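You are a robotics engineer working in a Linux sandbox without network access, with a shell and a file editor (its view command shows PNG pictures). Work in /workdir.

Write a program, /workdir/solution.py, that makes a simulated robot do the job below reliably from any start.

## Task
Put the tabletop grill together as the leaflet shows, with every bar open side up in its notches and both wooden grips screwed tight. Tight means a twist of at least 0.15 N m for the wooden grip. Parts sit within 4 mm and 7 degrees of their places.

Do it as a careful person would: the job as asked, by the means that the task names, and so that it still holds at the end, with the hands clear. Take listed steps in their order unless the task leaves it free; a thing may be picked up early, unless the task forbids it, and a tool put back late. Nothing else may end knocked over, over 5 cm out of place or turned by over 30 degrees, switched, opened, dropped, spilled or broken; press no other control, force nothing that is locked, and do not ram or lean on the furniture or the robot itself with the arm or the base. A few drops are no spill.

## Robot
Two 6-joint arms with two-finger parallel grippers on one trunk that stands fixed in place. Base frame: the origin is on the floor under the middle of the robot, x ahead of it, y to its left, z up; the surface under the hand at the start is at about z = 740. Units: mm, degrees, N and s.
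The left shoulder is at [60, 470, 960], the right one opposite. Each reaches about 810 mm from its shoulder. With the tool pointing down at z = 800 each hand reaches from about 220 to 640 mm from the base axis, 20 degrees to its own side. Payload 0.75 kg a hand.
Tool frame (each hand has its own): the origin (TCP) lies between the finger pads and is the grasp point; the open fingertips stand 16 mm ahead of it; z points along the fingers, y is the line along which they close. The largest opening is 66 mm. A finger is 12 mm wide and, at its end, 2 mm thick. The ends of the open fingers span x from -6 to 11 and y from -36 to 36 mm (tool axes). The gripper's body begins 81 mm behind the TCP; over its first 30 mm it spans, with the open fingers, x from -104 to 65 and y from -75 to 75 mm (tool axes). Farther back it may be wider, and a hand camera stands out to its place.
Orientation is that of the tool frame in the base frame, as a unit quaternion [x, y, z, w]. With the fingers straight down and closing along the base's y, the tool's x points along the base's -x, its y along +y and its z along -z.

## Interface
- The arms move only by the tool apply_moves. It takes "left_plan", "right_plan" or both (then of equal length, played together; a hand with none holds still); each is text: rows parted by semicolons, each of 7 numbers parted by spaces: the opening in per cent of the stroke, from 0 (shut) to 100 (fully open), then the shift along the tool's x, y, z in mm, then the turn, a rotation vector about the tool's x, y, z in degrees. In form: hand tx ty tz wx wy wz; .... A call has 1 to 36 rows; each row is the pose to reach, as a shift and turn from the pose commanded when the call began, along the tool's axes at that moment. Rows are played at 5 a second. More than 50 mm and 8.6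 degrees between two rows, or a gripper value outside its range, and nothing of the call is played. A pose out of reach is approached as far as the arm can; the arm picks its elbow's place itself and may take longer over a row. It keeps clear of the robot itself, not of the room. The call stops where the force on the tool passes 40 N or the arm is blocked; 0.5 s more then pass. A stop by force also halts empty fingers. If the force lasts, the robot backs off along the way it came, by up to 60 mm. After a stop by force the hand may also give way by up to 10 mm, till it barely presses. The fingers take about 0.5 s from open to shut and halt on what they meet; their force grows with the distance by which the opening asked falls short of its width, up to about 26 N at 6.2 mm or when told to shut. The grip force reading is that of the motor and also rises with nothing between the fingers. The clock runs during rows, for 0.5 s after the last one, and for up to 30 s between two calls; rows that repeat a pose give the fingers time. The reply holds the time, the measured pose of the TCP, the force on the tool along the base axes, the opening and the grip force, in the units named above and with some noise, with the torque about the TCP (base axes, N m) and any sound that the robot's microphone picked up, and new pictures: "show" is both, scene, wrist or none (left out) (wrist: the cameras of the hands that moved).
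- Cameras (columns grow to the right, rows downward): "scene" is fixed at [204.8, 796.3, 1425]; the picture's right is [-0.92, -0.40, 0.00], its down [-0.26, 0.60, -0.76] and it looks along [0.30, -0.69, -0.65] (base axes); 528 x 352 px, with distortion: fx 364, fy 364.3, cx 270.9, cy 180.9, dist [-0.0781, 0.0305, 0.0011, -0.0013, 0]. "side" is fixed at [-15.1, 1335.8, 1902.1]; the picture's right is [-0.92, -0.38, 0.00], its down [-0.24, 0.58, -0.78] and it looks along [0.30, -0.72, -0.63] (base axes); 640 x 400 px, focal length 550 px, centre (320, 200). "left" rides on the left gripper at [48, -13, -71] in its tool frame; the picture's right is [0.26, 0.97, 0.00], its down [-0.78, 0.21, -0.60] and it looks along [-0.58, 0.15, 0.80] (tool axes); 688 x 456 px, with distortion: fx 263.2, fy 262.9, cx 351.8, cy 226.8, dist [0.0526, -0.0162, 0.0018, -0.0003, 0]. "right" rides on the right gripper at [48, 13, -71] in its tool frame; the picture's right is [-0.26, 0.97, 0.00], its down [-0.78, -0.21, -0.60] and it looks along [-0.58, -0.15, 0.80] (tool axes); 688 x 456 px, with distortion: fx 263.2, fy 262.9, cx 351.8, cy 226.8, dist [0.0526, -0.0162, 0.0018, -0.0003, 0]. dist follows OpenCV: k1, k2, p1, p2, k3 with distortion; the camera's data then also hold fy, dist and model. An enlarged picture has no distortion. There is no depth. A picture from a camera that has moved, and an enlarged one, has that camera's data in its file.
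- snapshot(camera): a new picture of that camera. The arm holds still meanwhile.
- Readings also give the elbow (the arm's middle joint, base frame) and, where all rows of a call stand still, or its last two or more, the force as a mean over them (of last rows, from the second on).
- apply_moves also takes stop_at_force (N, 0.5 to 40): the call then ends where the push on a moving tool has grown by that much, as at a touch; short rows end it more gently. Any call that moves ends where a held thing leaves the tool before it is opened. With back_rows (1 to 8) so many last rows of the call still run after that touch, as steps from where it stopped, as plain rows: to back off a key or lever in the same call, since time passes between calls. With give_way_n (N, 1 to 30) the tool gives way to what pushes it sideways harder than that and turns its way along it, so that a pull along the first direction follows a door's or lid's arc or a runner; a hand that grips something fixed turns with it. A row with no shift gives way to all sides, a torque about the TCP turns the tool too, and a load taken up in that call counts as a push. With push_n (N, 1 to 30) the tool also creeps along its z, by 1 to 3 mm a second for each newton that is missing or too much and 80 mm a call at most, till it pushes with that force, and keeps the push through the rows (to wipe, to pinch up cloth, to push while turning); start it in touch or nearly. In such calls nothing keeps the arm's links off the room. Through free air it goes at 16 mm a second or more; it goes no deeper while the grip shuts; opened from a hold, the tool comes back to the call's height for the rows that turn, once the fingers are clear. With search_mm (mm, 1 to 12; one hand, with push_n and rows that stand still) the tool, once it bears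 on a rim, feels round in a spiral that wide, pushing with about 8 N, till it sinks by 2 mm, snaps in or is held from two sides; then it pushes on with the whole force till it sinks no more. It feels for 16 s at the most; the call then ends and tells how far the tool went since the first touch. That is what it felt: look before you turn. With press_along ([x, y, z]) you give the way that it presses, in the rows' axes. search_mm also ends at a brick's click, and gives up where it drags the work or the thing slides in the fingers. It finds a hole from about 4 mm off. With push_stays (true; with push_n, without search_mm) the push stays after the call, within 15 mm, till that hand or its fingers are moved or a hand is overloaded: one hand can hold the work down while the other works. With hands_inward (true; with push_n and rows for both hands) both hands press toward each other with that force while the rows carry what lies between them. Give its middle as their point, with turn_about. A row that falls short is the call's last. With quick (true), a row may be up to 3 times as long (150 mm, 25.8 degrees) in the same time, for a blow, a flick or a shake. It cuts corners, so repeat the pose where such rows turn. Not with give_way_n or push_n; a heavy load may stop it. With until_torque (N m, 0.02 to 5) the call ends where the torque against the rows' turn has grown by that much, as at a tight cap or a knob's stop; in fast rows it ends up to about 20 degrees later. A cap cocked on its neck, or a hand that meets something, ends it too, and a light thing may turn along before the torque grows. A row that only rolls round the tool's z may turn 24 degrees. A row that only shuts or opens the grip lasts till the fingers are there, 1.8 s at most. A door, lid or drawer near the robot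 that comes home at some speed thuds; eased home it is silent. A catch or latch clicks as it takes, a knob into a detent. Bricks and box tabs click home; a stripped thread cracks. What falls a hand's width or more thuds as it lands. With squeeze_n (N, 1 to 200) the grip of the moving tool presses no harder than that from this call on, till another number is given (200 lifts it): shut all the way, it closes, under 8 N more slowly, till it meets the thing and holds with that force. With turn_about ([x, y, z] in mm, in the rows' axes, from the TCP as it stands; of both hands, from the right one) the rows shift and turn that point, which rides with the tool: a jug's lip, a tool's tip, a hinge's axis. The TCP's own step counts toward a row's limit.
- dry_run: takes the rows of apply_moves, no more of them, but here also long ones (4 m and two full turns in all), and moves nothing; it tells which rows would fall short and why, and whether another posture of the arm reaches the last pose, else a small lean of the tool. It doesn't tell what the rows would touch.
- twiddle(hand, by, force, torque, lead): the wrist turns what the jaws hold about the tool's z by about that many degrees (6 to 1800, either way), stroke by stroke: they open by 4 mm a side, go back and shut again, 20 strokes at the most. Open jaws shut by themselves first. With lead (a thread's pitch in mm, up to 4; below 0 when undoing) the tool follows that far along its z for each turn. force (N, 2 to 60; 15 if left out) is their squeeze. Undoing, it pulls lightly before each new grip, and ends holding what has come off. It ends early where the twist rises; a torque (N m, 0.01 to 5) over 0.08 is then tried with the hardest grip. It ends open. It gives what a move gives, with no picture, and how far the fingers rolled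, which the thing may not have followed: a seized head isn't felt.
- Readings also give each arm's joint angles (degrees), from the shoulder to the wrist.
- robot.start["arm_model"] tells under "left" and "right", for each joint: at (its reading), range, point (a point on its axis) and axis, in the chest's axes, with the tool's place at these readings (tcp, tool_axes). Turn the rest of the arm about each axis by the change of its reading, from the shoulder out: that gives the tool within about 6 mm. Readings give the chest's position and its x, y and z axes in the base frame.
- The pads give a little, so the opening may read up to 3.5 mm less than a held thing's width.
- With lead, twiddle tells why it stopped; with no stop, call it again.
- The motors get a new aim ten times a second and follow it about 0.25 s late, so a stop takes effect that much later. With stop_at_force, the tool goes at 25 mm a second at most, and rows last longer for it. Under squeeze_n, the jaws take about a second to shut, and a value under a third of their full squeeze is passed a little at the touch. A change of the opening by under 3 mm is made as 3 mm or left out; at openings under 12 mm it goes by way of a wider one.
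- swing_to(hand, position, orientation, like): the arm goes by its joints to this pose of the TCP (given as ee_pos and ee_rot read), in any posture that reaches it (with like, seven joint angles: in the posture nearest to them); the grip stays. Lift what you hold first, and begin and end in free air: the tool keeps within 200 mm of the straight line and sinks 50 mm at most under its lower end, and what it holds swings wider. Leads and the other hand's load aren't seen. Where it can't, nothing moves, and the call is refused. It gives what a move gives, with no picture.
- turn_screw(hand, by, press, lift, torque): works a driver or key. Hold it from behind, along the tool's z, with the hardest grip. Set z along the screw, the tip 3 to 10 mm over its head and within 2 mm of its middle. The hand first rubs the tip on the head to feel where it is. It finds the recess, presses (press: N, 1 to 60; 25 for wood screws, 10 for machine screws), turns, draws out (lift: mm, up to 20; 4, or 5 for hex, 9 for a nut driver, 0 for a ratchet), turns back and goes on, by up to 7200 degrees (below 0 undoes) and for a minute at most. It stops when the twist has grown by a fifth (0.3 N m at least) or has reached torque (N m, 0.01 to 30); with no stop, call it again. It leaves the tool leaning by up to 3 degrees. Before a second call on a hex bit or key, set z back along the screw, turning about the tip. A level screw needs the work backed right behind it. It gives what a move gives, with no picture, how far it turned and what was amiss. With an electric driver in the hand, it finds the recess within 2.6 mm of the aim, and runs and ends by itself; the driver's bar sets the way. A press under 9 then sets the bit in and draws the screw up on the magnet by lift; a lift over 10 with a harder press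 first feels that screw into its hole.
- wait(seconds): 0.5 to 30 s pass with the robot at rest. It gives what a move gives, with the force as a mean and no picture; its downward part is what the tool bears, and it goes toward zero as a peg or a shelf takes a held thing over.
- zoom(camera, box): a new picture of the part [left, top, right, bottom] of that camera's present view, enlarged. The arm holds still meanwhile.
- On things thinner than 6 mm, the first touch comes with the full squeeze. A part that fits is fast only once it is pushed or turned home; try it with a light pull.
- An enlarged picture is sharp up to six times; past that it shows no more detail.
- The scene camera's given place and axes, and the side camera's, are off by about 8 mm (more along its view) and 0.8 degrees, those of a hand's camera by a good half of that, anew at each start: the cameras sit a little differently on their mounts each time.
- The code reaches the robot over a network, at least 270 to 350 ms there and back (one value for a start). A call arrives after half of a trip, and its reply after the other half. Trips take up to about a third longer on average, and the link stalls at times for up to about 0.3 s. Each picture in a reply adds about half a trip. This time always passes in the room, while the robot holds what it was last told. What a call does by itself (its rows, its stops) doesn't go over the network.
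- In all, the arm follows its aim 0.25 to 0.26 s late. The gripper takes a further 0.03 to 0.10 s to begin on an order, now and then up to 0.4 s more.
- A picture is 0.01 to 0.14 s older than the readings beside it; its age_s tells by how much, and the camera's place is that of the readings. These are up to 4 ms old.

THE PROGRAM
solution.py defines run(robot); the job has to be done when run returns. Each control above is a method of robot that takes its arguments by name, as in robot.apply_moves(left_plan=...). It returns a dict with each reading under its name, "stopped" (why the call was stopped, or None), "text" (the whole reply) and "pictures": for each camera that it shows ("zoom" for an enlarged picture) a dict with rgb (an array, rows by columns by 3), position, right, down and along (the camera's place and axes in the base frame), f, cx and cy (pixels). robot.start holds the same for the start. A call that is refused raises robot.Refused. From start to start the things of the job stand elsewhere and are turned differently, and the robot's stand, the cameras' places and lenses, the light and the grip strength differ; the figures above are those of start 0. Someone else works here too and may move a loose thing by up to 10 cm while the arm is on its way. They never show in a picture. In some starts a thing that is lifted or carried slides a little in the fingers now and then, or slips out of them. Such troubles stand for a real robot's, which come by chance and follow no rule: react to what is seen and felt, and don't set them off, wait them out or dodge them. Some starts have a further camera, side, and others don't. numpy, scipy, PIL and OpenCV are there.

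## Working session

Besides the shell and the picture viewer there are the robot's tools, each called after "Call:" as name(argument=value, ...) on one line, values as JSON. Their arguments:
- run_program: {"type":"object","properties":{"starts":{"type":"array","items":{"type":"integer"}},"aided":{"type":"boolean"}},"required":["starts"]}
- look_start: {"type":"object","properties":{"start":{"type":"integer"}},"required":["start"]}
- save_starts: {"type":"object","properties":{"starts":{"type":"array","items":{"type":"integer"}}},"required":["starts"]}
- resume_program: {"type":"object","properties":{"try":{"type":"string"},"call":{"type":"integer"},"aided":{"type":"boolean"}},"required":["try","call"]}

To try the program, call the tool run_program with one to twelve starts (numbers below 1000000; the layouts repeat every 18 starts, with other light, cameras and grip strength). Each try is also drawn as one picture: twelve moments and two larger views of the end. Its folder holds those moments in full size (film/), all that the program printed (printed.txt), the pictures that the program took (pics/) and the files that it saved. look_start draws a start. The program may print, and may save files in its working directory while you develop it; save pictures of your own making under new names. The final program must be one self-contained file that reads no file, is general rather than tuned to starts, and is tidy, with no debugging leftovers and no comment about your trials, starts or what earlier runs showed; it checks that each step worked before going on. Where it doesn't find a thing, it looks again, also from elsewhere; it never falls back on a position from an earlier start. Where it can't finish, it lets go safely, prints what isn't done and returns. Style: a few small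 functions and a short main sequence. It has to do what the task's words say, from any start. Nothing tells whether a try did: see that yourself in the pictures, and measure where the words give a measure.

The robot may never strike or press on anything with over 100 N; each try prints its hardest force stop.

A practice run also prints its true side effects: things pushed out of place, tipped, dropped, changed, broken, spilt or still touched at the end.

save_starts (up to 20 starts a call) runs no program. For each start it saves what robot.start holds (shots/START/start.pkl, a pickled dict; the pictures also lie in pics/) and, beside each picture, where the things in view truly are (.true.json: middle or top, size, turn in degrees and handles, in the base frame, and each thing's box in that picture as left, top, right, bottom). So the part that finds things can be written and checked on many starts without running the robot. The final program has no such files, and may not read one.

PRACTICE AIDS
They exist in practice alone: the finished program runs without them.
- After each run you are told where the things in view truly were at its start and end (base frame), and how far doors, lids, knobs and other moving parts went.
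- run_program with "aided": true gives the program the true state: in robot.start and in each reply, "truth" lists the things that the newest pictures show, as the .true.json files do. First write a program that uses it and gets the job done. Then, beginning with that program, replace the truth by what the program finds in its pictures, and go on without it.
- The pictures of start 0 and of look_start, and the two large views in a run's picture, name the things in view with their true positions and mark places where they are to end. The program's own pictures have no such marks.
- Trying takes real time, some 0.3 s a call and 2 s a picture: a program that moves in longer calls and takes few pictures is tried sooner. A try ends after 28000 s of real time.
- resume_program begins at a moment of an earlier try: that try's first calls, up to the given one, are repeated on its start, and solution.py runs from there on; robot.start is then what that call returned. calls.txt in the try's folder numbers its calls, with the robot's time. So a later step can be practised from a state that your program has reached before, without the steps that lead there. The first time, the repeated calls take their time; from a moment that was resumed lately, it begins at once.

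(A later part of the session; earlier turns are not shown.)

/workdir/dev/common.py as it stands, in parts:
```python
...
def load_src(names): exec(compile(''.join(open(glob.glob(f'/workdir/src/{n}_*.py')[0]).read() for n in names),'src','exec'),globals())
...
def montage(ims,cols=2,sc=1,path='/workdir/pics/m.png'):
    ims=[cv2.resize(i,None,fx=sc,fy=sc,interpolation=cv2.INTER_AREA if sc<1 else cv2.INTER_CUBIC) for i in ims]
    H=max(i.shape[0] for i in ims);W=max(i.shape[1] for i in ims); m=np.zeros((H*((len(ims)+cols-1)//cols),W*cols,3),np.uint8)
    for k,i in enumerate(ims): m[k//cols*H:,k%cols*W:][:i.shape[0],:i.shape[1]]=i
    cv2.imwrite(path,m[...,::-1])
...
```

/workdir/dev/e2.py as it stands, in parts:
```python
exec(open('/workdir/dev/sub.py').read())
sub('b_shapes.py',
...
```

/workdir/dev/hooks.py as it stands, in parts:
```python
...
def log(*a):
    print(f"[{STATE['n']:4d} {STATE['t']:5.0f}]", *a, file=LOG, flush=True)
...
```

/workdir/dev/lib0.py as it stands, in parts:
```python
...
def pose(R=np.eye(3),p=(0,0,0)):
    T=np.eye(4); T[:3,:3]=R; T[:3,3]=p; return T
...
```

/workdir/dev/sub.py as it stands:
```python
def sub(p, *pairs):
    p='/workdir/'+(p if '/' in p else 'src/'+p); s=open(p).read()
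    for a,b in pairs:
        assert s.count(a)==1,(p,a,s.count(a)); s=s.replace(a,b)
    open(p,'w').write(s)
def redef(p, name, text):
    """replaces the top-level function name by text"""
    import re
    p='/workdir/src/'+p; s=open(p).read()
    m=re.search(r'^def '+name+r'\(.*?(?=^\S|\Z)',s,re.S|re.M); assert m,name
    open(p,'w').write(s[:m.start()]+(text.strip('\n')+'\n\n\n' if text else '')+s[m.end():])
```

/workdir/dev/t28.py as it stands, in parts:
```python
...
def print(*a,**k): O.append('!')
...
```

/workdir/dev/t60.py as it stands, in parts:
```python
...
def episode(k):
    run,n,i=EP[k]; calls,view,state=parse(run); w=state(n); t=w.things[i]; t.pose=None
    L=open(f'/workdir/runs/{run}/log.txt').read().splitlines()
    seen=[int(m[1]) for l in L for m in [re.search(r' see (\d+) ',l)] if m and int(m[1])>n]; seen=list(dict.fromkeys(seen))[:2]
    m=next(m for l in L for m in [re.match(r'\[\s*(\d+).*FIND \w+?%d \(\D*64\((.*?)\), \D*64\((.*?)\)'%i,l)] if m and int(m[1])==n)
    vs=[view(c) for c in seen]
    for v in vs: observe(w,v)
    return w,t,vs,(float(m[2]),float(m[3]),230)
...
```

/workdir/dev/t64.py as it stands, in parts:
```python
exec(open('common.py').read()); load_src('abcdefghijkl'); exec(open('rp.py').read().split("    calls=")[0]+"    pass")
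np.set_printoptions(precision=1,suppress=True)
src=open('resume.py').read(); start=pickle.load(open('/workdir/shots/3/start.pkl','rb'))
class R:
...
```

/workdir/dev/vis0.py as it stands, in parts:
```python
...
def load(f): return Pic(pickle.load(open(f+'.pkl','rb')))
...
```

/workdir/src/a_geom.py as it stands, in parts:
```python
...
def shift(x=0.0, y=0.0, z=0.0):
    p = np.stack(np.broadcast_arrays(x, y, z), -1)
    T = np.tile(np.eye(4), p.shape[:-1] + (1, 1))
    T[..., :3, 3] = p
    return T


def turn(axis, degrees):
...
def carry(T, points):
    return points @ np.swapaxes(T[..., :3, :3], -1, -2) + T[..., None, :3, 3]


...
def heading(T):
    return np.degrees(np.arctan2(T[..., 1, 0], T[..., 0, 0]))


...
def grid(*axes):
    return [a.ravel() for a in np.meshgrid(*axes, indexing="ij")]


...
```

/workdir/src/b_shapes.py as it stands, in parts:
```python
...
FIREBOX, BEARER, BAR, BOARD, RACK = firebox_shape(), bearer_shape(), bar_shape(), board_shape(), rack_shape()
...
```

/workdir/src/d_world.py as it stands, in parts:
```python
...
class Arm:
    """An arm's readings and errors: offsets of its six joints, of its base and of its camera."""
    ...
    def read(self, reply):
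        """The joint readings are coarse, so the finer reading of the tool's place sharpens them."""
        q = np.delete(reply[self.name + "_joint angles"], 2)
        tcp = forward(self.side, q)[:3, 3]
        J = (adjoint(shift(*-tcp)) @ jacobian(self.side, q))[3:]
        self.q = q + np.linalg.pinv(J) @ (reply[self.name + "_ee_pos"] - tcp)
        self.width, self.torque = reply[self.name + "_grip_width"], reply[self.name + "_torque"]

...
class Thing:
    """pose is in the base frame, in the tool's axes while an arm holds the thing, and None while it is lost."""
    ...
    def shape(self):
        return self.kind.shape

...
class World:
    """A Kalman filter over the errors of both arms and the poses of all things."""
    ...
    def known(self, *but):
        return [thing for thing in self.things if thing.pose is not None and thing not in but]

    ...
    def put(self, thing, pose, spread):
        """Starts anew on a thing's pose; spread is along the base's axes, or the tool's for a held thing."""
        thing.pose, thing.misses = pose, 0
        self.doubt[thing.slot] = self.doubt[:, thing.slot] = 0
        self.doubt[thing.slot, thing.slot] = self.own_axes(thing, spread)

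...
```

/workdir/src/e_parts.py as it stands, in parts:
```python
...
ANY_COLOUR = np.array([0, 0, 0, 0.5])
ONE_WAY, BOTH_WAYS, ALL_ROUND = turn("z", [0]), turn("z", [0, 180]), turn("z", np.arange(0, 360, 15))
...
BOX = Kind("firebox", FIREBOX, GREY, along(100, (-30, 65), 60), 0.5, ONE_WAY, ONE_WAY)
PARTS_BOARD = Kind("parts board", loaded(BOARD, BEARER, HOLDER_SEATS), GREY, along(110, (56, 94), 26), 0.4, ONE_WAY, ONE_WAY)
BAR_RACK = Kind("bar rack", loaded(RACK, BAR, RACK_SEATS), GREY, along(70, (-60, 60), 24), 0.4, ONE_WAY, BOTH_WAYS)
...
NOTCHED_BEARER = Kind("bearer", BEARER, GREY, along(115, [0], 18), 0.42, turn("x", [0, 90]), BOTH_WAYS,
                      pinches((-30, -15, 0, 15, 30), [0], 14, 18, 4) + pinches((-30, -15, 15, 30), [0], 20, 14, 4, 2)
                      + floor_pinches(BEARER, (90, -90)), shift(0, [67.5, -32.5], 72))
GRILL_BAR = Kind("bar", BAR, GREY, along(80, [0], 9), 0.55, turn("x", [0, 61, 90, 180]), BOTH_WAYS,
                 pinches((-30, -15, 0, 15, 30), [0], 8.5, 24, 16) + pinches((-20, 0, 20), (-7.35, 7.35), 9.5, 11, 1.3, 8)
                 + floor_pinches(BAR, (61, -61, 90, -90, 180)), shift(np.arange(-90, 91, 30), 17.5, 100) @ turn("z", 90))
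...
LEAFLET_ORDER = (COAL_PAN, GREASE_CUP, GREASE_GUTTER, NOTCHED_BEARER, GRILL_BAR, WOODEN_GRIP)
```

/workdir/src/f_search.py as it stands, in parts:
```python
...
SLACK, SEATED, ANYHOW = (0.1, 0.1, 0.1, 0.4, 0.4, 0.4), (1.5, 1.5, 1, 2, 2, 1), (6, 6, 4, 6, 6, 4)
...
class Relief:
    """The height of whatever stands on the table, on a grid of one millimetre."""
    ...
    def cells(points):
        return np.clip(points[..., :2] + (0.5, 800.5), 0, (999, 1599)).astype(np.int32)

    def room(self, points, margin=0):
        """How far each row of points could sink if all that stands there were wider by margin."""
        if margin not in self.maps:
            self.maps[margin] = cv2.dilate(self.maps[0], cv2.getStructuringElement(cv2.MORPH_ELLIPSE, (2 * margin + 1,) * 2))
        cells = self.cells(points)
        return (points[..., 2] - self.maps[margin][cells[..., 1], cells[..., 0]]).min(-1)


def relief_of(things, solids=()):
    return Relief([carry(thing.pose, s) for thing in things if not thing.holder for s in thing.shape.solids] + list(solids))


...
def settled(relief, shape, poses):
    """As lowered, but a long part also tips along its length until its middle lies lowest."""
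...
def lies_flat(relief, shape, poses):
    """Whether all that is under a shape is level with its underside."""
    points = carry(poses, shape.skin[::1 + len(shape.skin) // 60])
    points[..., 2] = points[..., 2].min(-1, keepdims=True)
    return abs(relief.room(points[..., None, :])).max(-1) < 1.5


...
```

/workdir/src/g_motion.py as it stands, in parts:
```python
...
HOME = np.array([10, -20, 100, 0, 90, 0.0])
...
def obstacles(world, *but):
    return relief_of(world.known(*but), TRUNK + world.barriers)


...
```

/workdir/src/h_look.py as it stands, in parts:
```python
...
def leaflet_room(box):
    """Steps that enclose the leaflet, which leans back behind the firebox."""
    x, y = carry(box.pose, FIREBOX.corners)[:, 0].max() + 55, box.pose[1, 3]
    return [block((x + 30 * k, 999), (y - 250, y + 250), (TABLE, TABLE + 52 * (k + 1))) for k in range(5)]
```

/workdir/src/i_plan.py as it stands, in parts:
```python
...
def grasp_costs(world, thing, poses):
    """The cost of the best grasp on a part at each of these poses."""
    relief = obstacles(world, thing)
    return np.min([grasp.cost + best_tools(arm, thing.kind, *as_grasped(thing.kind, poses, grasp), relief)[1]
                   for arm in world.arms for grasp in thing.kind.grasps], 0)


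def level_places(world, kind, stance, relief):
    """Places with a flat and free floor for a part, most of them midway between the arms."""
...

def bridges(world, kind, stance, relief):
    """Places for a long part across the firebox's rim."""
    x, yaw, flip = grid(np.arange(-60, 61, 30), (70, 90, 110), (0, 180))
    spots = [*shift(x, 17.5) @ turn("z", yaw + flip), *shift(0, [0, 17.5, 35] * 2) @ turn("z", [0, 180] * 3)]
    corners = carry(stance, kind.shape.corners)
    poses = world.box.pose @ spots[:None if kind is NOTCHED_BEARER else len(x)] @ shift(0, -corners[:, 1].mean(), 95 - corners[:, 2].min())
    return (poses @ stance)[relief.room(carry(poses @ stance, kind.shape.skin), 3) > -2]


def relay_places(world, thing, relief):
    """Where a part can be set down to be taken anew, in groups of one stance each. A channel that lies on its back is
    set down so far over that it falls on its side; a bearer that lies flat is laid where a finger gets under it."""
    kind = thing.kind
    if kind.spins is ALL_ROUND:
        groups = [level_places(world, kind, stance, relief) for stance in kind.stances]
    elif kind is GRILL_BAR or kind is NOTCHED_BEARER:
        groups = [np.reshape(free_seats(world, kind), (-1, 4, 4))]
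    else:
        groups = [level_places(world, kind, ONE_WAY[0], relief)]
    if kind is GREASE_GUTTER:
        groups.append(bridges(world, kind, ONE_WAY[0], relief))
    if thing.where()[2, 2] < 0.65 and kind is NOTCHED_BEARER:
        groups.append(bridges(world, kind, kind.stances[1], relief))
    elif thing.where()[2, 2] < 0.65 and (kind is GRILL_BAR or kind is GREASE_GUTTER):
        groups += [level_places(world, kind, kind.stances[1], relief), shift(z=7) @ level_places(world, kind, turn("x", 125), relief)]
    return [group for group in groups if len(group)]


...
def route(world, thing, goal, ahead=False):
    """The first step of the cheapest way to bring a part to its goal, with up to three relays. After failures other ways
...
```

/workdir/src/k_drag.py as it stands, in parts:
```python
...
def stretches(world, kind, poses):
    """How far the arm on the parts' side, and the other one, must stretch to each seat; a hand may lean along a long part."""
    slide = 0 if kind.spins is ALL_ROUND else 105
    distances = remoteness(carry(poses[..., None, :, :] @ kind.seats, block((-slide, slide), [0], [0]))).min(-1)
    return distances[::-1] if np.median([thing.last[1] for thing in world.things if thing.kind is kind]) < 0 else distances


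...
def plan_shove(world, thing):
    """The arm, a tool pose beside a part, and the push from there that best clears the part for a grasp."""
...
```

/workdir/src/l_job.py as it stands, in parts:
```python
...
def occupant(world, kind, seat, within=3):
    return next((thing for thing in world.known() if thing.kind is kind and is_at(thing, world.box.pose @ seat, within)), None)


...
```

View /workdir/pics/m.png

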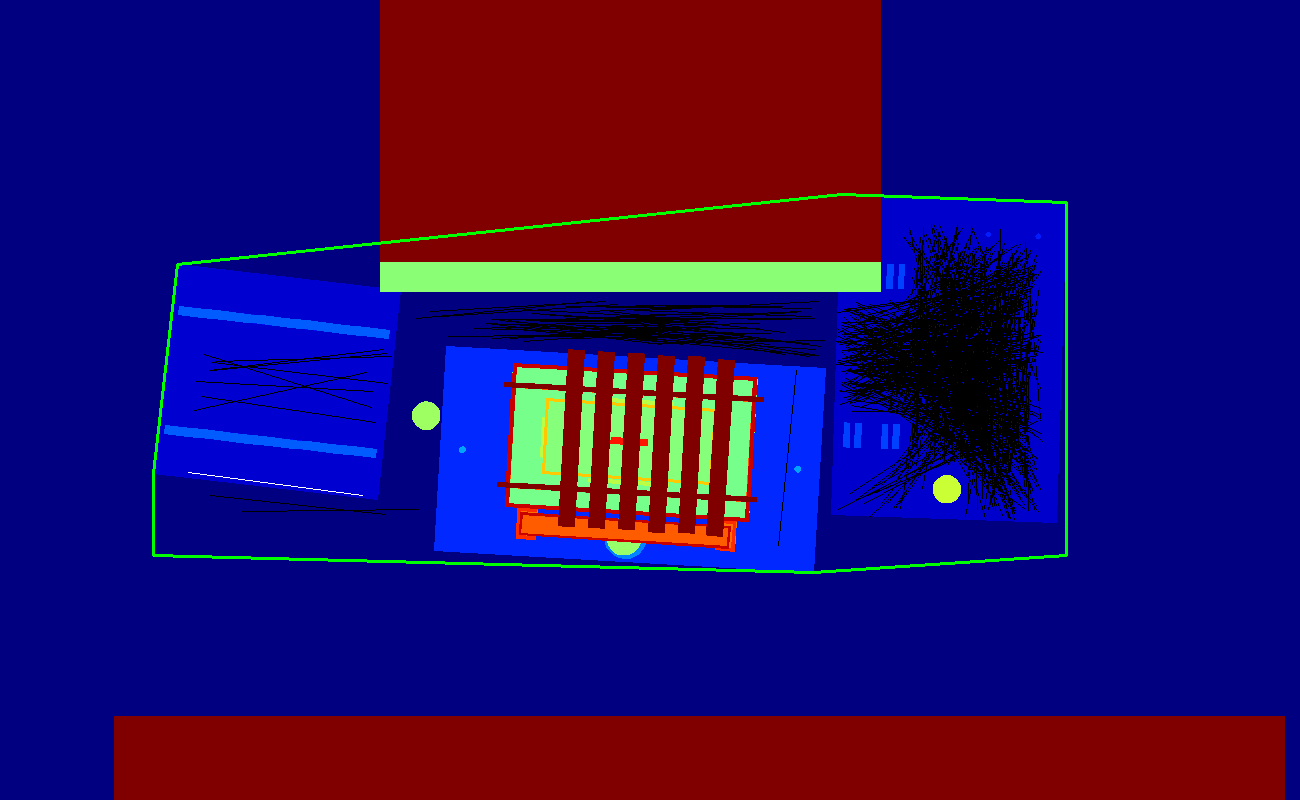

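```bash
cd /workdir; cp -r src dev/src_028; cat src/j_skills.py; sed -n 1,213p src/h_look.py
```

```text
# ---------------------------------------------------------------- picking and placing

FINGERTIPS = block((-25, 25), (-15, 15), [16])
SPIRAL = np.concatenate([circle(0, 0, 0, radius, count)[1:, :2] for radius, count in ((0, 1), (1.5, 6), (3, 9))])


def recheck(world, thing, view):
    """Makes sure of a thing in a view, or else in an enlarged one. Where it has moved much, it is found again and the plan is void."""
    before = thing.pose
    if thing not in observe(world, view):
        view = take_picture(world, view.arm, outline(thing)[1])
        if thing not in observe(world, view):
            relocate(world, thing, [(before, ANYHOW if thing.kind.grasps else LEVEL)], [view])
            if not is_at(thing, before, 6):
                raise Trouble(f"the {thing.kind.name} has moved")


def grasp_depth(thing, tool):
    """How far the fingertips reach down past the thing's top."""
    own = carry(inv(tool) @ thing.pose, thing.shape.skin)
    return 16 - own[norm(own[:, :2], axis=1) < 25, 2].min()


def close_on(world, thing, arm, grasp):
    """Looks at a thing from just above, goes down round it and shuts the fingers; returns the tool's goal."""
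    def aim():
        tools, costs = best_tools(arm, thing.kind, *as_grasped(thing.kind, thing.pose[None], grasp), obstacles(world, thing))
        if costs[0] == np.inf:
            raise Trouble("no room for the grasp")
        return tools[0]

    arm.opening = OPEN
    world.loosen(thing, (0.3, 0.3, 1, 1.5, 1.5, 0.3) if thing.kind.grasps else SLACK)
    for again in range(4):
        travel(world, arm, arm.joints(aim() @ HOVER))
        if again:
            observe(world, take_picture(world, arm))
        else:
            recheck(world, thing, take_picture(world, arm))
        tool = aim()
        gap = step_of(inv(arm.tool()) @ tool @ HOVER)
        if norm(gap[:3]) < 8 and norm(gap[3:]) < 15:
            break
    else:
        raise Trouble(f"the hand does not get over the {thing.kind.name}")
    arm.opening, depth = as_grasped(thing.kind, thing.pose[None], grasp)[1].opening, grasp_depth(thing, tool) + 4
    follow(world, arm, line(arm, arm.tool(), tool @ shift(z=-depth), 12))
    settle(world, arm, tool @ shift(z=-depth), FINGERTIPS, 1.2)
    for left in (0.6 * depth, 0.25 * depth, -grasp.sink):
        nudge(world, arm, tool @ shift(z=-left), FINGERTIPS, 0.3)
        if (inv(arm.tool()) @ tool)[2, 3] > max(0, left) + 6.5:
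            raise Trouble(f"the fingers have met something over the {thing.kind.name}")
    settle(world, arm, tool @ shift(z=grasp.sink), FINGERTIPS, 1.2)
    shut(world, arm, thing, grasp)
    return tool


def holds(arm, grasp):
    """Whether the opening suits the grasp; the pads give a little."""
    return max(grasp.width - 4, min(0.7, grasp.width - 1.5)) < arm.width < grasp.width + 2.5


def shut(world, arm, thing, grasp):
    arm.squeeze = 15 if thing.kind is GREASE_CUP else FULL_SQUEEZE
    set_opening(world, arm, 0)
    width = arm.width
    if not holds(arm, grasp):
        let_go(world, arm, max(grasp.opening, min(OPEN, width + 8)))
        if thing.kind.grasps:
            thing.lose()
        else:
            world.loosen(thing, LEVEL)
        raise Trouble(f"the fingers shut to {width} mm on the {thing.kind.name}")


def pick(world, thing, arm, grasp):
    tool = close_on(world, thing, arm, grasp)
    centred = frame(step_of(inv(arm.tool()) @ tool) * (0, 1, 0, 1, 0, 1)) @ inv(grasp.tool)
    thing.holder, thing.grasp, thing.source, arm.held = arm, grasp, arm.tool() @ centred, thing
    world.put(thing, centred, (0.7, 1, 0.7, 1, 0.4, 1))


def set_down(world, arm):
    """From here on a held part counts as standing where it is."""
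    thing, arm.held = arm.held, None
    if thing:
        pose, thing.holder = thing.where(), None
        world.put(thing, pose, (2, 2, 1.5, 2, 2, 2))


def let_go(world, arm, opening):
    """Opens the fingers and draws them back."""
    set_down(world, arm)
    set_opening(world, arm, opening)
    start, arm.squeeze = arm.tool(), FULL_SQUEEZE
    follow(world, arm, line(arm, start, start @ shift(z=-30), 6))
    arm.opening = OPEN
    follow(world, arm, line(arm, arm.tool(), start @ HOVER, 15))


def outline(thing):
    """Points on a part and round it."""
    points = carry(thing.where(), thing.shape.skin[::1 + len(thing.shape.skin) // 40])
    return points, np.concatenate([points + d for d in block((-30, 30), (-30, 30), [-15])])


def watch(world, thing, board):
    """Measures how a part sits in the fingers, and the board under it, by the hand's own camera and by the other's."""
    arm, other = thing.holder, world.other(thing.holder)
    world.loosen(thing, (0.3, 4, 0.3, 3, 0.1, 3))
    views = [take_picture(world, arm)]
    matched = observe(world, views[0])
    if thing not in matched and not holds(arm, thing.grasp):
        thing.lose()
        raise Trouble(f"the {thing.kind.name} has slipped out")
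    unlike = [unit(thing.where()[:3, 0] * sign) for sign in (1, -1)] if thing.kind.spins is BOTH_WAYS else []
    for _ in range(3):
        points, around = outline(thing)
        q = viewpoint(world, other, points, (220, 480), (25, 60), unlike, thing)
        if q is None:
            break
        travel(world, other, q)
        views.append(take_picture(world, other, around))
        seen = observe(world, views[-1])
        matched += seen
        if thing in seen:
            break
        unlike.append(sight(views[-1], points.mean(0)))
        world.loosen(thing, (1, 10, 1, 6, 0.2, 6))
        if all([observe(world, view, [thing]) for view in (views[0], views[-1])]):
            break
    if board not in matched and board.bears(thing.where()):
        for view in look_over(world, other, (*board.pose[:2, 3], 170), [], enlarge=False):
            recheck(world, board, view)


def insert(world, thing, place, slack):
    """Lowers a held part until it bears; while it is over slack too high, feels round for the way in. Returns its height."""
    arm, tool, offsets, excess = thing.holder, place @ inv(thing.pose), list(SPIRAL), 0
    span = max(25, 0.7 * thing.shape.high[0])
    marks = carry(thing.pose, block((-span, span), (-25, 25), [0]))

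    def height():
        return (thing.where() - place)[2, 3]

    settle(world, arm, shift(z=height()) @ tool, marks, 0.8)
    for _ in range(40):
        before, down = height(), min(4.5, 7.5 - excess) * (excess < 6)
        if before < -8 or not down and (before < slack or len(offsets) == 1):
            break
        offsets = offsets[not down:]
        nudge(world, arm, shift(*offsets[0], before - down) @ tool, marks, 0.2 if down else 0.55)
        excess = max(0, excess + down - abs(before - height()))
    return height()


def lower(world, thing, step, slack):
    """Carries a held part to the step's place, checks on it there and lets it down. Returns how high it stays."""
    arm, target = thing.holder, step.board.pose @ step.place
    lift = shift(z=8 - obstacles(world).room(carry(target, thing.shape.skin), 5))
    travel(world, arm, arm.joints(lift @ target @ inv(thing.pose)))
    watch(world, thing, step.board)
    return insert(world, thing, step.board.pose @ step.place, slack)


def leave(world, thing, step):
    """Lets go of a part and sees where it has come to rest."""
    let_go(world, step.arm, step.grasp.opening)
    if step.place[2, 2] < -0.3:
        return thing.lose()
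    views = [take_picture(world, step.arm), take_picture(world, world.other(step.arm), outline(thing)[1])]
    relocate(world, thing, [(step.board.pose @ step.place, SEATED), (thing.pose, ANYHOW)], views)


def roll(world, arm, angle, rate, **options):
    """Turns the last joint alone; clockwise seen from above is positive."""
    end = np.r_[arm.aim[:5], angle * arm.side]
    return command(world, arm, np.linspace(arm.aim, end, int(abs(end - arm.aim)[5] / rate) + 2)[1:], **options)


def resists(world, arm):
    """Whether what the fingers hold stays so tight under further turning that they slip on it."""
    torques = []
    for _ in range(4):
        roll(world, arm, arm.aim[5] * arm.side + 4, 5)
        torques.append(arm.torque[2])
    return np.mean(torques[1:]) > 0.18


def screw_tight(world, thing, step):
    """Turns a grip that stands on its stud, stroke by stroke. True once it is tight."""
    arm, upright = step.arm, step.board.pose @ step.place @ shift(z=54) @ turn("y", 180)
    set_down(world, arm)
    for _ in range(10):
        tight = roll(world, arm, 148, 15, until_torque=0.12) and holds(arm, step.grasp) and resists(world, arm)
        if not holds(arm, step.grasp):
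            raise Trouble("the fingers have slid off the wooden grip")
        if tight:
            return True
        set_opening(world, arm, 34)
        if reason := roll(world, arm, -160, 22):
            raise Trouble(reason)
        settle(world, arm, upright @ turn("z", heading(inv(upright) @ arm.tool())), FINGERTIPS, 1.8)
        shut(world, arm, thing, step.grasp)
    return False


# ---------------------------------------------------------------- looking

def viewpoint(world, arm, points, distances, elevations, unlike, thing=None):
    """Joint angles from which a hand camera sees the points well, and from another side than the directions unlike."""
    count, centre, other = 4000, points.mean(0), world.other(arm)
    azimuth, spin = RANDOM.uniform(-180, 180, (2, count))
    distance, elevation, pitch = (RANDOM.uniform(*ends, count) for ends in (distances, elevations, (14, 28)))
    cameras = (shift(*centre) @ turn("z", azimuth) @ turn("y", 90 - elevation) @ shift(z=distance) @ turn("x", 180)
               @ turn("z", spin) @ turn("x", -pitch))
    q = arm.joints(cameras @ inv(arm.lens()))
    costs = abs(q - arm.q).max(1) / 300 + abs(q[:, 3]) / 200 + distance / 500
    for direction in unlike:
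        costs += np.maximum(0, unit(cameras[:, :3, 3] - centre) @ direction) ** 3
    costs[(joint_room(q) < 3) | (arm_gap(arm, q, other, other.q) < 25)] = np.inf
    relief, best = obstacles(world), (np.inf, None)
    for k in np.argsort(costs)[:150]:
        if costs[k] < best[0] and relief.room(carry(arm.tool(q[k]), bulk(arm)), 10) > 25:
            view = View(arm.sample, arm, q[k], arm.width)
            seen = unhidden(view.picture, carry(inv(camera_of(view)), points), world.screens(view, thing))
            cost = costs[k] + 3 * (1 - len(seen) / len(points))
            if cost < best[0] and way(world, arm, q[k], relief):
                best = (cost, q[k])
    return best[1]


def take_picture(world, arm, points=None):
    """A picture by a hand camera, enlarged round the points if some are given."""
    order(world, "wait", seconds=0.5)
    if points is None:
        data = world.robot.snapshot(camera=arm.name)["pictures"][arm.name]
    else:
        pixels = arm.sample.project(carry(inv(arm.tool() @ arm.lens()), points)).clip(0, arm.sample.size)
        size = arm.sample.size * np.clip(((np.ptp(pixels, axis=0) + 24) / arm.sample.size).max(), 0.2, 0.9)
        corner = ((pixels.min(0) + pixels.max(0) - size) / 2).clip(0, arm.sample.size - size)
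        data = world.robot.zoom(camera=arm.name, box=np.r_[corner, corner + size].round().tolist())["pictures"]["zoom"]
    return View(Picture(data, arm.cast), arm, inverse(arm.side, shift(*-arm.bias) @ arm.given_tool(data)), arm.width)


def sight(view, point):
    return unit(camera_of(view)[:3, 3] - point)


def look_over(world, arm, area, earlier, enlarge=True):
    """A list with a view of an area (x, y, radius) from another side than the earlier views; empty if there is none."""
    points = np.concatenate([circle(*area[:2], 0, share * area[2], 8)[1:] for share in (0.5, 1)])
    points[:, 2] = np.maximum(TABLE + 20, 3 - relief_of(world.known()).room(points[:, None], 10))
    unlike = [sight(view, points.mean(0)) for view in earlier]
    q = viewpoint(world, arm, points, (1.2 * area[2] + 120, 1.6 * area[2] + 240), (45, 85), unlike)
    if q is None:
        return []
    travel(world, arm, q)
    return [take_picture(world, arm, np.concatenate([points, points - (0, 0, 25)]) if enlarge else None)]


def looker(world, y):
    """The arm on that side, unless its hand is full."""
    arm = world.arms[int(y < 0)]
    return world.other(arm) if arm.held and abs(y) < 250 else arm


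def free_seats(world, kind):
    """Places made for a kind of part, on the boards or in the grill."""
    boards = [(world.box, kind.seats), (world.rack, RACK_SEATS if kind is GRILL_BAR else ()),
              (world.board, HOLDER_SEATS if kind is NOTCHED_BEARER else PEG_SEATS if kind is WOODEN_GRIP else ())]
    seats = [board.pose @ seat for board, seats in boards if board.pose is not None for seat in seats]
    return [seat for seat in seats if not any(is_at(thing, seat, 10) for thing in world.known() if thing.kind is kind)]


def is_at(thing, place, within):
    """Whether a thing sits within so many millimetres, and twice as many degrees, of a place."""
    if thing.pose is None or thing.holder:
        return False
    step = step_of(inv(place @ shift(*thing.shape.middle)) @ thing.pose @ thing.kind.spins @ shift(*thing.shape.middle))
    ends = step[:, :3] * np.maximum(0.5, np.array([0, 1, 1]) * thing.shape.high[0] * DEG) * (1, 1, len(thing.kind.spins) < 3)
    gaps = np.maximum(norm(step[:, 3:] * (0.8, 0.8, 1), axis=1), norm(ends, axis=1))
    return bool(((gaps < within) & (abs(step[:, 2]) < 20)).any())


def verify(world, thing, guess, views):
    """Takes two closer looks from other sides at what may be a thing. True if two views agree on its pose."""
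    kind, centre, close = thing.kind, carry(guess, thing.shape.middle[None])[0], []
    for _ in range(2):
        for view in look_over(world, looker(world, centre[1]), (*centre[:2], thing.shape.radius + 25), views[-1:] + close):
            close.append(view)
            observe(world, view)
    relief = relief_of(world.known() if kind.grasps else [])
    stances = turn("x", np.arange(0, 181, 30)) if len(kind.stances) > 2 else kind.stances
    turns = (turn("z", heading(guess)) @ BOTH_WAYS[:, None] @ stances).reshape(-1, 4, 4)
    poses = [guess, *settled(relief, thing.shape, shift(*centre) @ turns @ shift(*-thing.shape.middle))]
    trials = [(pose, leeway(relief, kind, pose), view) for view in close[:1] for pose in poses]
    return (hunt(world, thing, trials + trials_in(world, close, kind, (*centre[:2], 60)), close + views, needed=2)
            or hunt(world, thing, leaning(world, close, kind, (*centre[:2], 60)), close + views, needed=3))


def discover(world, thing, views, area):
    """Tries to find a lost thing anywhere in an area; where it was lost, it may lean on something. True if it is found."""
    before = world.save()
    if not (hunt(world, thing, trials_in(world, views[-1:], thing.kind, area), views)
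            or area[:2] == thing.last and hunt(world, thing, leaning(world, views, thing.kind, area), views)):
        return False
    guess = thing.pose
    world.restore(before)
    return verify(world, thing, guess, views)


def search(world, things, views, area):
    """Tries to find lost things in the views, first in their seats and then anywhere in an area."""
    for anywhere in (False, True):
        failed = []
        for thing in things:
            if thing.pose is None and thing.kind.name not in failed:
                seats = [(seat, SEATED, view) for view in views[-1:] for seat in free_seats(world, thing.kind)]
                if not (discover(world, thing, views, area) if anywhere else hunt(world, thing, seats, views)):
                    failed.append(thing.kind.name)


def find(world, things):
    """Looks for lost things round where they were last, each place from two sides, and then all over the table."""
    places = [(*place, 170) for place in dict.fromkeys(thing.last for thing in things if thing.pose is None)]
    everywhere = [(x, y, 170) for x in (340, 560) for y in range(-500, 501, 200)]
    everywhere.sort(key=lambda area: min((np.hypot(area[0] - x, area[1] - y) for x, y, _ in places), default=0))
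    for area in places + everywhere:
        arm, views = looker(world, area[1]), []
        for _ in range(2):
            if all(thing.pose is not None for thing in things):
                return
            for view in look_over(world, arm, area, views):
                views.append(view)
                observe(world, view)
                search(world, things, views, (*area[:2], area[2] + 60))


def relocate(world, thing, guesses, views):
    """Finds a thing anew: at one of the guesses (pose, spread), in the views, or by looking round. What is on it goes along."""
    riders = [(part, inv(thing.pose) @ part.pose) for part in world.riders(thing)]
    for lost in [thing] + [part for part, _ in riders]:
        lost.lose()
    for view in views:
        observe(world, view)
    if not hunt(world, thing, [(*guess, view) for view in views[-1:] for guess in guesses], views):
        search(world, [thing], views, (*thing.last, 150))
        find(world, [thing])
    if thing.pose is None:
        raise Trouble(f"the {thing.kind.name} is not to be seen")
    for part, pose in riders:
        world.put(part, thing.pose @ pose, SEATED)


def reexamine(world, thing, earlier):
    """Takes a close look at a thing that has not shown where it should, and looks for it if it is not there."""
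    close = look_over(world, looker(world, thing.pose[1, 3]), (*thing.pose[:2, 3], min(170, thing.shape.radius + 25)), earlier)
    if close and thing not in observe(world, close[0]):
        relocate(world, thing, [(thing.pose, ANYHOW if thing.kind.grasps else LEVEL)], close)


def inspect(world):
    """Looks at the grill from two sides."""
    views, shown, matched = [], [], []
    for arm in world.arms:
        for view in look_over(world, arm, (*world.box.pose[:2, 3], 150), views):
            views.append(view)
            matched += observe(world, view)
            shown += [part for part in world.riders(world.box) if shows_much(world, view, part)]
    for thing in [world.box] + world.riders(world.box):
        if thing not in matched and (thing in shown or thing is world.box):
            reexamine(world, thing, views)


def find_boards(world, views):
    """The boards are told apart by what lies on them. That also matches one place on, or turned, so the bare outline decides."""
    mix_ups = {world.rack: (RACK, shift(y=[-30, 0, 30])),
               world.board: (BOARD, [*shift(y=[-38, 0, 38]), *shift(y=[112, 150, 188]) @ turn("z", 180)])}
    for board in (world.box, world.rack, world.board):
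        before, kind = world.save(), board.kind
        if board.pose is None and hunt(world, board, trials_in(world, views, kind, (500, 0, 560)), views, least=200):
            if board in mix_ups:
                bare, steps = mix_ups[board]
                trials = [(board.pose @ step, LEVEL, view) for view in views if shows_much(world, view, board) for step in steps]
                world.restore(before)
                board.kind = kind._replace(shape=bare, tint=ANY_COLOUR)
                if not hunt(world, board, trials, views):
                    board.kind = kind
    return all(board.pose is not None for board in world.things[:3])


def survey(world):
    """Learns how the cameras sit and finds the firebox, the boards and the parts."""
    world.barriers = [block((150, 999), (-800, 800), (TABLE, 860)), block((620, 999), (-800, 800), (TABLE, 1010))]
    for arm in world.arms:
        swing(world, arm, HOME)
    views = []
    for attempt in range(3):
        for arm in world.arms:
            own = [view for view in views if view.arm is arm]
            for y in (0, 380, 0, 330):
                own += look_over(world, arm, (480, -y * arm.side, 170), own[-2::-2], enlarge=False)
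            views = [view for view in views if view.arm is not arm] + own
            if world.box.pose is None:
                world.learn_mount(arm, [view.picture for view in own])
        if find_boards(world, views):
            break
    if world.box.pose is None:
        raise Trouble("the firebox is not to be seen")
    world.barriers = leaflet_room(world.box)
    world.table = table_top(world, views)
    parts = world.things[3:]
    for thing in parts:
        hunt(world, thing, [(seat, SEATED, views[0]) for seat in free_seats(world, thing.kind)[len(thing.kind.seats):]], views)
        board = world.rack if thing.kind is GRILL_BAR else world.board
        thing.last = thing.last if board.pose is None else tuple(board.pose[:2, 3])
    find(world, parts)
```

```bash
cd /workdir/dev; cat > state.py <<'E'
# state(RUN, call): a World as the log had it at that call
import re
_start=pickle.load(open('/workdir/shots/3/start.pkl','rb'))
def state(run,n):
    L=open(f'/workdir/runs/{run}/log.txt').read().splitlines(); S={}; box0=None
    for l in L:
        m=re.match(r'\[\s*(\d+)\s+\d+\] (FOUND|relocated|PUT|verified True)\s*(?:[a-z]+(\d+))?(?: ?c=\[(.*?)\] yaw=(\S+) tilt=(\S+))?',l)
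        if m and int(m[1])<=n and m[3] and m[4]:
            S[int(m[3])]=([float(v) for v in m[4].split()],float(m[5]),float(m[6]))
            if m[2]=='FOUND' and m[3]=='0': box0=S[0]
    edge=float(next(l for l in L if '] edge ' in l).split()[-1])
    arms=[Arm(name,_start) for name in ("left","right")]
    kinds=[BOX,PARTS_BOARD._replace(shape=BOARD,tint=ANY_COLOUR),BAR_RACK._replace(shape=RACK,tint=ANY_COLOUR)]+[k for k in LEAFLET_ORDER for _ in k.seats]
    w=World(None,arms,[Thing(k) for k in kinds]); P=lambda t,s: shift(*s[0])@turn('z',s[1])@turn('y' if t.kind.spins is ALL_ROUND else 'x',s[2] if s[2]>10 else 0)@shift(*-t.shape.middle)
    for i,s in S.items(): w.put(w.things[i],P(w.things[i],s),SEATED)
    b0=P(w.box,box0); c=np.concatenate([carry(p,b.shape.corners)[:,:2] for b,p in zip(w.things[:3],[b0,w.things[1].pose,w.things[2].pose])])
    w.table=np.concatenate([c,c*(0,1)+(edge,0)]); keep=w.box.pose; w.box.pose=b0; w.barriers=leaflet_room(w.box); w.box.pose=keep
    for a in arms: a.q=HOME.copy()
    return w
def picks(run,word):
    out=[]
    for l in open(f'/workdir/runs/{run}/log.txt'):
        m=re.match(r'\[\s*(\d+)\s+\d+\] pick '+word+r'(\d+) ',l)
        if m: out.append((int(m[1]),int(m[2])))
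    return out
def chart(w,t,text=''):
    im=cv2.applyColorMap(np.clip((obstacles(w,t).maps[0]-740)*2.,0,255).astype(np.uint8),cv2.COLORMAP_JET)
    cv2.fillConvexPoly(im,cv2.convexHull(Relief.cells(carry(t.pose,t.shape.skin))),(255,255,255))
    cv2.polylines(im,[cv2.convexHull(Relief.cells(w.table))],True,(0,255,0),2)
    im=np.ascontiguousarray(im[200:1400,250:800][::-1].transpose(1,0,2)[::-1,:,::-1]); cv2.putText(im,text,(5,35),0,1.3,(255,255,255),3); return im
E
cat > t66.py <<'E'
# t66.py WORD count seed: can a part that has dropped be brought to its seat?
exec(open('common.py').read()); load_src('abcdefghijkl'); exec(open('state.py').read())
np.set_printoptions(precision=0,suppress=True)
word,count,seed=sys.argv[1],int(sys.argv[2]),int(sys.argv[3]); R=np.random.default_rng(seed)
runs=[os.path.basename(r) for r in sorted(glob.glob('/workdir/runs/02[57]_*'))]; runs=[r for r in runs if picks(r,word)]; res=collections.Counter(); ims=[]
for case in range(count):
    run=runs[R.integers(len(runs))]; ps=picks(run,word); n,i=ps[R.integers(len(ps))]; w=state(run,n); t=w.things[i]; kind=t.kind
    seats=kind.seats[np.argsort(-stretches(w,kind,w.box.pose)[0])]; free=[s for s in seats if not occupant(w,kind,s)]
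    if not free: continue
    goal=w.box.pose@free[0]; a=R.random(); src=t.pose; t.pose=None; relief=relief_of(w.known())
    for _ in range(200):
        c=a*goal[:3,3]+(1-a)*src[:3,3]+R.normal(0,35,3); dy=(heading(goal)-heading(src)+90)%180-90
        st=kind.stances[R.integers(1 if word in('bar','bearer') else 0,len(kind.stances))]
        yaw=R.uniform(0,360) if kind.spins is ALL_ROUND else heading(src)+a*dy+R.normal(0,20)+180*R.integers(2)
        P=settled(relief,t.shape,(shift(*c)@turn('z',yaw)@st@shift(*-t.shape.middle))[None])[0]
        if c[0]>w.table[:,0].min()+10 and (t.shape.high[0]>50 or lies_flat(relief,t.shape,P)) and abs(P[2,0])<(.3 if t.shape.high[0]>50 else 2): break
    w.put(t,P,SEATED); t.failures=1; t0=time.time()
    for k in range(3):
        r=route(w,t,goal)
        if r.cost<np.inf: break
    out='ok' if r.cost<np.inf else 'noway' if grasp_costs(w,t,P[None])[0]<np.inf else 'hemmed'
    if out=='hemmed':
        try: plan_shove(w,t)
        except Trouble: out='stuck'
    roll=np.degrees(np.arccos(np.clip(P[2,2],-1,1))); res[out]+=1
    print(case,run,n,f'free {len(free)} at',carry(P,t.shape.middle[None])[0],f'roll {roll:.0f} pitch {np.degrees(np.arcsin(P[2,0])):.0f}',out,k,f'{r.cost:.0f} {time.time()-t0:.0f}s',flush=True)
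    if out!='ok': ims.append(chart(w,t,f'{case} {out} roll {roll:.0f}'))
print(res)
if ims: montage(ims[:18],3,.4,f'/workdir/pics/{word}{seed}.png')
E
(timeout 560 python3 t66.py bar 40 1 > /tmp/b1.txt 2>&1 &) ; timeout 560 python3 t66.py bar 40 2 > /tmp/b2.txt 2>&1; sleep 15; cat /tmp/b1.txt /tmp/b2.txt | grep -v " ok 0"
```

```text
1 025_start81 520 free 5 at [458. 121. 858.] roll 178 pitch -2 ok 1 72 14s
13 027_start99 448 free 3 at [409. 248. 770.] roll 62 pitch 12 hemmed 2 inf 6s
22 025_start77 527 free 2 at [365. 282. 768.] roll 180 pitch 0 hemmed 2 inf 5s
25 027_start106 385 free 5 at [388. 347. 783.] roll 180 pitch 0 noway 2 inf 22s
29 027_start104 694 free 3 at [376. 125. 754.] roll 90 pitch -2 hemmed 2 inf 6s
31 027_start93 637 free 4 at [475. 301. 755.] roll 90 pitch -4 hemmed 2 inf 5s
34 025_start87 433 free 7 at [439. 119. 860.] roll 180 pitch 0 noway 2 inf 14s
36 025_start85 701 free 3 at [389. 210. 768.] roll 61 pitch 2 noway 2 inf 12s
0 027_start94 471 free 6 at [364. 106. 854.] roll 174 pitch 6 noway 2 inf 18s
1 027_start96 427 free 7 at [349. 299. 775.] roll 180 pitch 0 hemmed 2 inf 4s
12 027_start93 570 free 6 at [490. 153. 860.] roll 180 pitch 0 noway 2 inf 20s
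26 025_start81 571 free 4 at [390.  74. 860.] roll 168 pitch -12 ok 1 62 13s
28 027_start99 480 free 2 at [485. 140. 761.] roll 61 pitch -4 hemmed 2 inf 5s
29 025_start75 478 free 7 at [448.   7. 842.] roll 176 pitch 4 noway 2 inf 13s
31 025_start85 477 free 6 at [405. 140. 767.] roll 174 pitch 6 noway 2 inf 11s
39 027_start90 644 free 1 at [507. 274. 749.] roll 90 pitch 0 hemmed 2 inf 4s
Counter({'ok': 33, 'noway': 4, 'hemmed': 3})
```

```bash
cd /workdir/dev; cat sub.py; cat > /tmp/ed.py <<'E'
exec(open('/workdir/dev/sub.py').read())
redef('i_plan','bridges','''def bridges(world, kind, stance, relief):
    """Places for a long part across the firebox's rim or, if it lies over, across two bars that sit side by side."""
    x, yaw, flip = grid(np.arange(-60, 61, 30), (70, 90, 110), (0, 180))
    spots = [*shift(x, 17.5, 95) @ turn("z", yaw + flip), *shift(0, [0, 17.5, 35] * 2, 95) @ turn("z", [0, 180] * 3)]
    spots = list(world.box.pose @ spots[:None if kind is NOTCHED_BEARER else len(x)])
    bars = [bar.pose for bar in world.known() if bar.kind is GRILL_BAR and not bar.holder and bar.pose[2, 2] > 0.99]
    for one, other in itertools.combinations(bars if stance[2, 2] < 0.9 else [], 2):
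        x, y, z = (inv(one) @ other)[:3, 3]
        if abs(x) < 10 and 50 < abs(y) < 130 and abs(z) < 3:
            level = shift(*one[:3, 3]) @ turn("z", heading(one))
            spots += list(level @ shift([-35, 0, 35] * 2, y / 2, BAR.high[2]) @ turn("z", [90, -90] * 3))
    corners = carry(stance, kind.shape.corners)
    poses = spots @ shift(0, -corners[:, 1].mean(), -corners[:, 2].min()) @ stance
    return poses[relief.room(carry(poses, kind.shape.skin), 3) > -2]
''')
sub('i_plan',('''        groups += [level_places(world, kind, kind.stances[1], relief), shift(z=7) @ level_places(world, kind, turn("x", 125), relief)]
''','''        for lift, stance in ((0, kind.stances[1]), (7, turn("x", 125))):
            groups.append(shift(z=lift) @ np.concatenate([places(world, kind, stance, relief) for places in (level_places, bridges)]))
'''))
E
python3 /tmp/ed.py; (timeout 560 python3 t66.py bar 40 1 > /tmp/b1.txt 2>&1 &) ; timeout 560 python3 t66.py bar 40 2 > /tmp/b2.txt 2>&1; sleep 10; cat /tmp/b1.txt /tmp/b2.txt | grep -v " ok 0"
```

```text
def sub(p, *pairs):
    p='/workdir/'+(p if '/' in p else 'src/'+p); s=open(p).read()
    for a,b in pairs:
        assert s.count(a)==1,(p,a,s.count(a)); s=s.replace(a,b)
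    open(p,'w').write(s)
def redef(p, name, text):
    """replaces the top-level function name by text"""
    import re
    p='/workdir/src/'+p; s=open(p).read()
    m=re.search(r'^def '+name+r'\(.*?(?=^\S|\Z)',s,re.S|re.M); assert m,name
    open(p,'w').write(s[:m.start()]+(text.strip('\n')+'\n\n\n' if text else '')+s[m.end():])
1 025_start81 520 free 5 at [458. 121. 858.] roll 178 pitch -2 ok 1 72 16s
13 027_start99 448 free 3 at [409. 248. 770.] roll 62 pitch 12 hemmed 2 inf 6s
22 025_start77 527 free 2 at [365. 282. 768.] roll 180 pitch 0 hemmed 2 inf 5s
25 027_start106 385 free 5 at [388. 347. 783.] roll 180 pitch 0 noway 2 inf 31s
29 027_start104 694 free 3 at [376. 125. 754.] roll 90 pitch -2 hemmed 2 inf 7s
31 027_start93 637 free 4 at [475. 301. 755.] roll 90 pitch -4 hemmed 2 inf 7s
34 025_start87 433 free 7 at [439. 119. 860.] roll 180 pitch 0 noway 2 inf 17s
36 025_start85 701 free 3 at [389. 210. 768.] roll 61 pitch 2 noway 2 inf 16s
0 027_start94 471 free 6 at [364. 106. 854.] roll 174 pitch 6 noway 2 inf 20s
1 027_start96 427 free 7 at [349. 299. 775.] roll 180 pitch 0 hemmed 2 inf 5s
12 027_start93 570 free 6 at [490. 153. 860.] roll 180 pitch 0 noway 2 inf 20s
26 025_start81 571 free 4 at [390.  74. 860.] roll 168 pitch -12 ok 1 62 20s
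28 027_start99 480 free 2 at [485. 140. 761.] roll 61 pitch -4 hemmed 2 inf 6s
29 025_start75 478 free 7 at [448.   7. 842.] roll 176 pitch 4 noway 2 inf 17s
31 025_start85 477 free 6 at [405. 140. 767.] roll 174 pitch 6 noway 2 inf 14s
39 027_start90 644 free 1 at [507. 274. 749.] roll 90 pitch 0 hemmed 2 inf 6s
Counter({'ok': 33, 'noway': 4, 'hemmed': 3})Traceback (most recent call last):
  File "/tmp/ed.py", line 2, in <module>
    redef('i_plan','bridges','''def bridges(world, kind, stance, relief):
    ~~~~~^^^^^^^^^^^^^^^^^^^^^^^^^^^^^^^^^^^^^^^^^^^^^^^^^^^^^^^^^^^^^^^^
        """Places for a long part across the firebox's rim or, if it lies over, across two bars that sit side by side."""
        ^^^^^^^^^^^^^^^^^^^^^^^^^^^^^^^^^^^^^^^^^^^^^^^^^^^^^^^^^^^^^^^^^^^^^^^^^^^^^^^^^^^^^^^^^^^^^^^^^^^^^^^^^^^^^^^^^
    ...<11 lines>...
        return poses[relief.room(carry(poses, kind.shape.skin), 3) > -2]
        ^^^^^^^^^^^^^^^^^^^^^^^^^^^^^^^^^^^^^^^^^^^^^^^^^^^^^^^^^^^^^^^^
    ''')
    ^^^^
  File "<string>", line 9, in redef
FileNotFoundError: [Errno 2] No such file or directory: '/workdir/src/i_plan'
```

```bash
cd /workdir/dev; sed -i "s/'i_plan'/'i_plan.py'/" /tmp/ed.py; python3 /tmp/ed.py && diff <(cat src_028/i_plan.py) ../src/i_plan.py | head -40; (timeout 540 python3 t66.py bar 40 1 > /tmp/b1.txt 2>&1 &) ; timeout 540 python3 t66.py bar 40 2 > /tmp/b2.txt 2>&1; sleep 10; cat /tmp/b1.txt /tmp/b2.txt | grep -v " ok 0"
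```

```text
70c70
<     """Places for a long part across the firebox's rim."""
---
>     """Places for a long part across the firebox's rim or, if it lies over, across two bars that sit side by side."""
72c72,79
<     spots = [*shift(x, 17.5) @ turn("z", yaw + flip), *shift(0, [0, 17.5, 35] * 2) @ turn("z", [0, 180] * 3)]
---
>     spots = [*shift(x, 17.5, 95) @ turn("z", yaw + flip), *shift(0, [0, 17.5, 35] * 2, 95) @ turn("z", [0, 180] * 3)]
>     spots = list(world.box.pose @ spots[:None if kind is NOTCHED_BEARER else len(x)])
>     bars = [bar.pose for bar in world.known() if bar.kind is GRILL_BAR and not bar.holder and bar.pose[2, 2] > 0.99]
>     for one, other in itertools.combinations(bars if stance[2, 2] < 0.9 else [], 2):
>         x, y, z = (inv(one) @ other)[:3, 3]
>         if abs(x) < 10 and 50 < abs(y) < 130 and abs(z) < 3:
>             level = shift(*one[:3, 3]) @ turn("z", heading(one))
>             spots += list(level @ shift([-35, 0, 35] * 2, y / 2, BAR.high[2]) @ turn("z", [90, -90] * 3))
74,75c81,82
<     poses = world.box.pose @ spots[:None if kind is NOTCHED_BEARER else len(x)] @ shift(0, -corners[:, 1].mean(), 95 - corners[:, 2].min())
<     return (poses @ stance)[relief.room(carry(poses @ stance, kind.shape.skin), 3) > -2]
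---
>     poses = spots @ shift(0, -corners[:, 1].mean(), -corners[:, 2].min()) @ stance
>     return poses[relief.room(carry(poses, kind.shape.skin), 3) > -2]
93c100,101
<         groups += [level_places(world, kind, kind.stances[1], relief), shift(z=7) @ level_places(world, kind, turn("x", 125), relief)]
---
>         for lift, stance in ((0, kind.stances[1]), (7, turn("x", 125))):
>             groups.append(shift(z=lift) @ np.concatenate([places(world, kind, stance, relief) for places in (level_places, bridges)]))
13 027_start99 448 free 3 at [409. 248. 770.] roll 62 pitch 12 hemmed 2 inf 7s
22 025_start77 527 free 2 at [365. 282. 768.] roll 180 pitch 0 hemmed 2 inf 5s
29 027_start104 694 free 3 at [376. 125. 754.] roll 90 pitch -2 hemmed 2 inf 7s
31 027_start93 637 free 4 at [475. 301. 755.] roll 90 pitch -4 hemmed 2 inf 7s
1 027_start96 427 free 7 at [349. 299. 775.] roll 180 pitch 0 hemmed 2 inf 5s
28 027_start99 480 free 2 at [485. 140. 761.] roll 61 pitch -4 hemmed 2 inf 5s
39 027_start90 644 free 1 at [507. 274. 749.] roll 90 pitch 0 hemmed 2 inf 5s
Counter({'ok': 37, 'hemmed': 3})
```

```bash
cd /workdir/dev; (timeout 560 sh -c 'python3 t66.py gutter 30 1; python3 t66.py cup 25 1' > /tmp/b1.txt 2>&1 &) ; timeout 560 sh -c 'python3 t66.py bearer 30 2; python3 t66.py grip 25 2' > /tmp/b2.txt 2>&1; sleep 10; cat /tmp/b1.txt /tmp/b2.txt | grep -v " ok 0"
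```

```text
grep: (standard input): binary file matches
```

```bash
cd /workdir/dev; sleep 20; pgrep -fa t66; grep -av " ok 0" /tmp/b1.txt /tmp/b2.txt | tr -d '\0' | cut -d: -f2-
```

```text
2957 timeout 560 sh -c python3 t66.py gutter 30 1; python3 t66.py cup 25 1
2959 sh -c python3 t66.py gutter 30 1; python3 t66.py cup 25 1
5 025_start81 275 free 1 at [387. -50. 801.] roll 90 pitch 0 hemmed 2 inf 5s
Counter({'ok': 36, 'hemmed': 4})
Traceback (most recent call last):
  File "/workdir/dev/t66.py", line 23, in <module>
    try: plan_shove(w,t)
         ~~~~~~~~~~^^^^^
  File "src", line 1870, in plan_shove
  File "numpy/random/_generator.pyx", line 869, in numpy.random._generator.Generator.choice
ValueError: a cannot be empty unless no samples are taken
Counter({'ok': 25})
```

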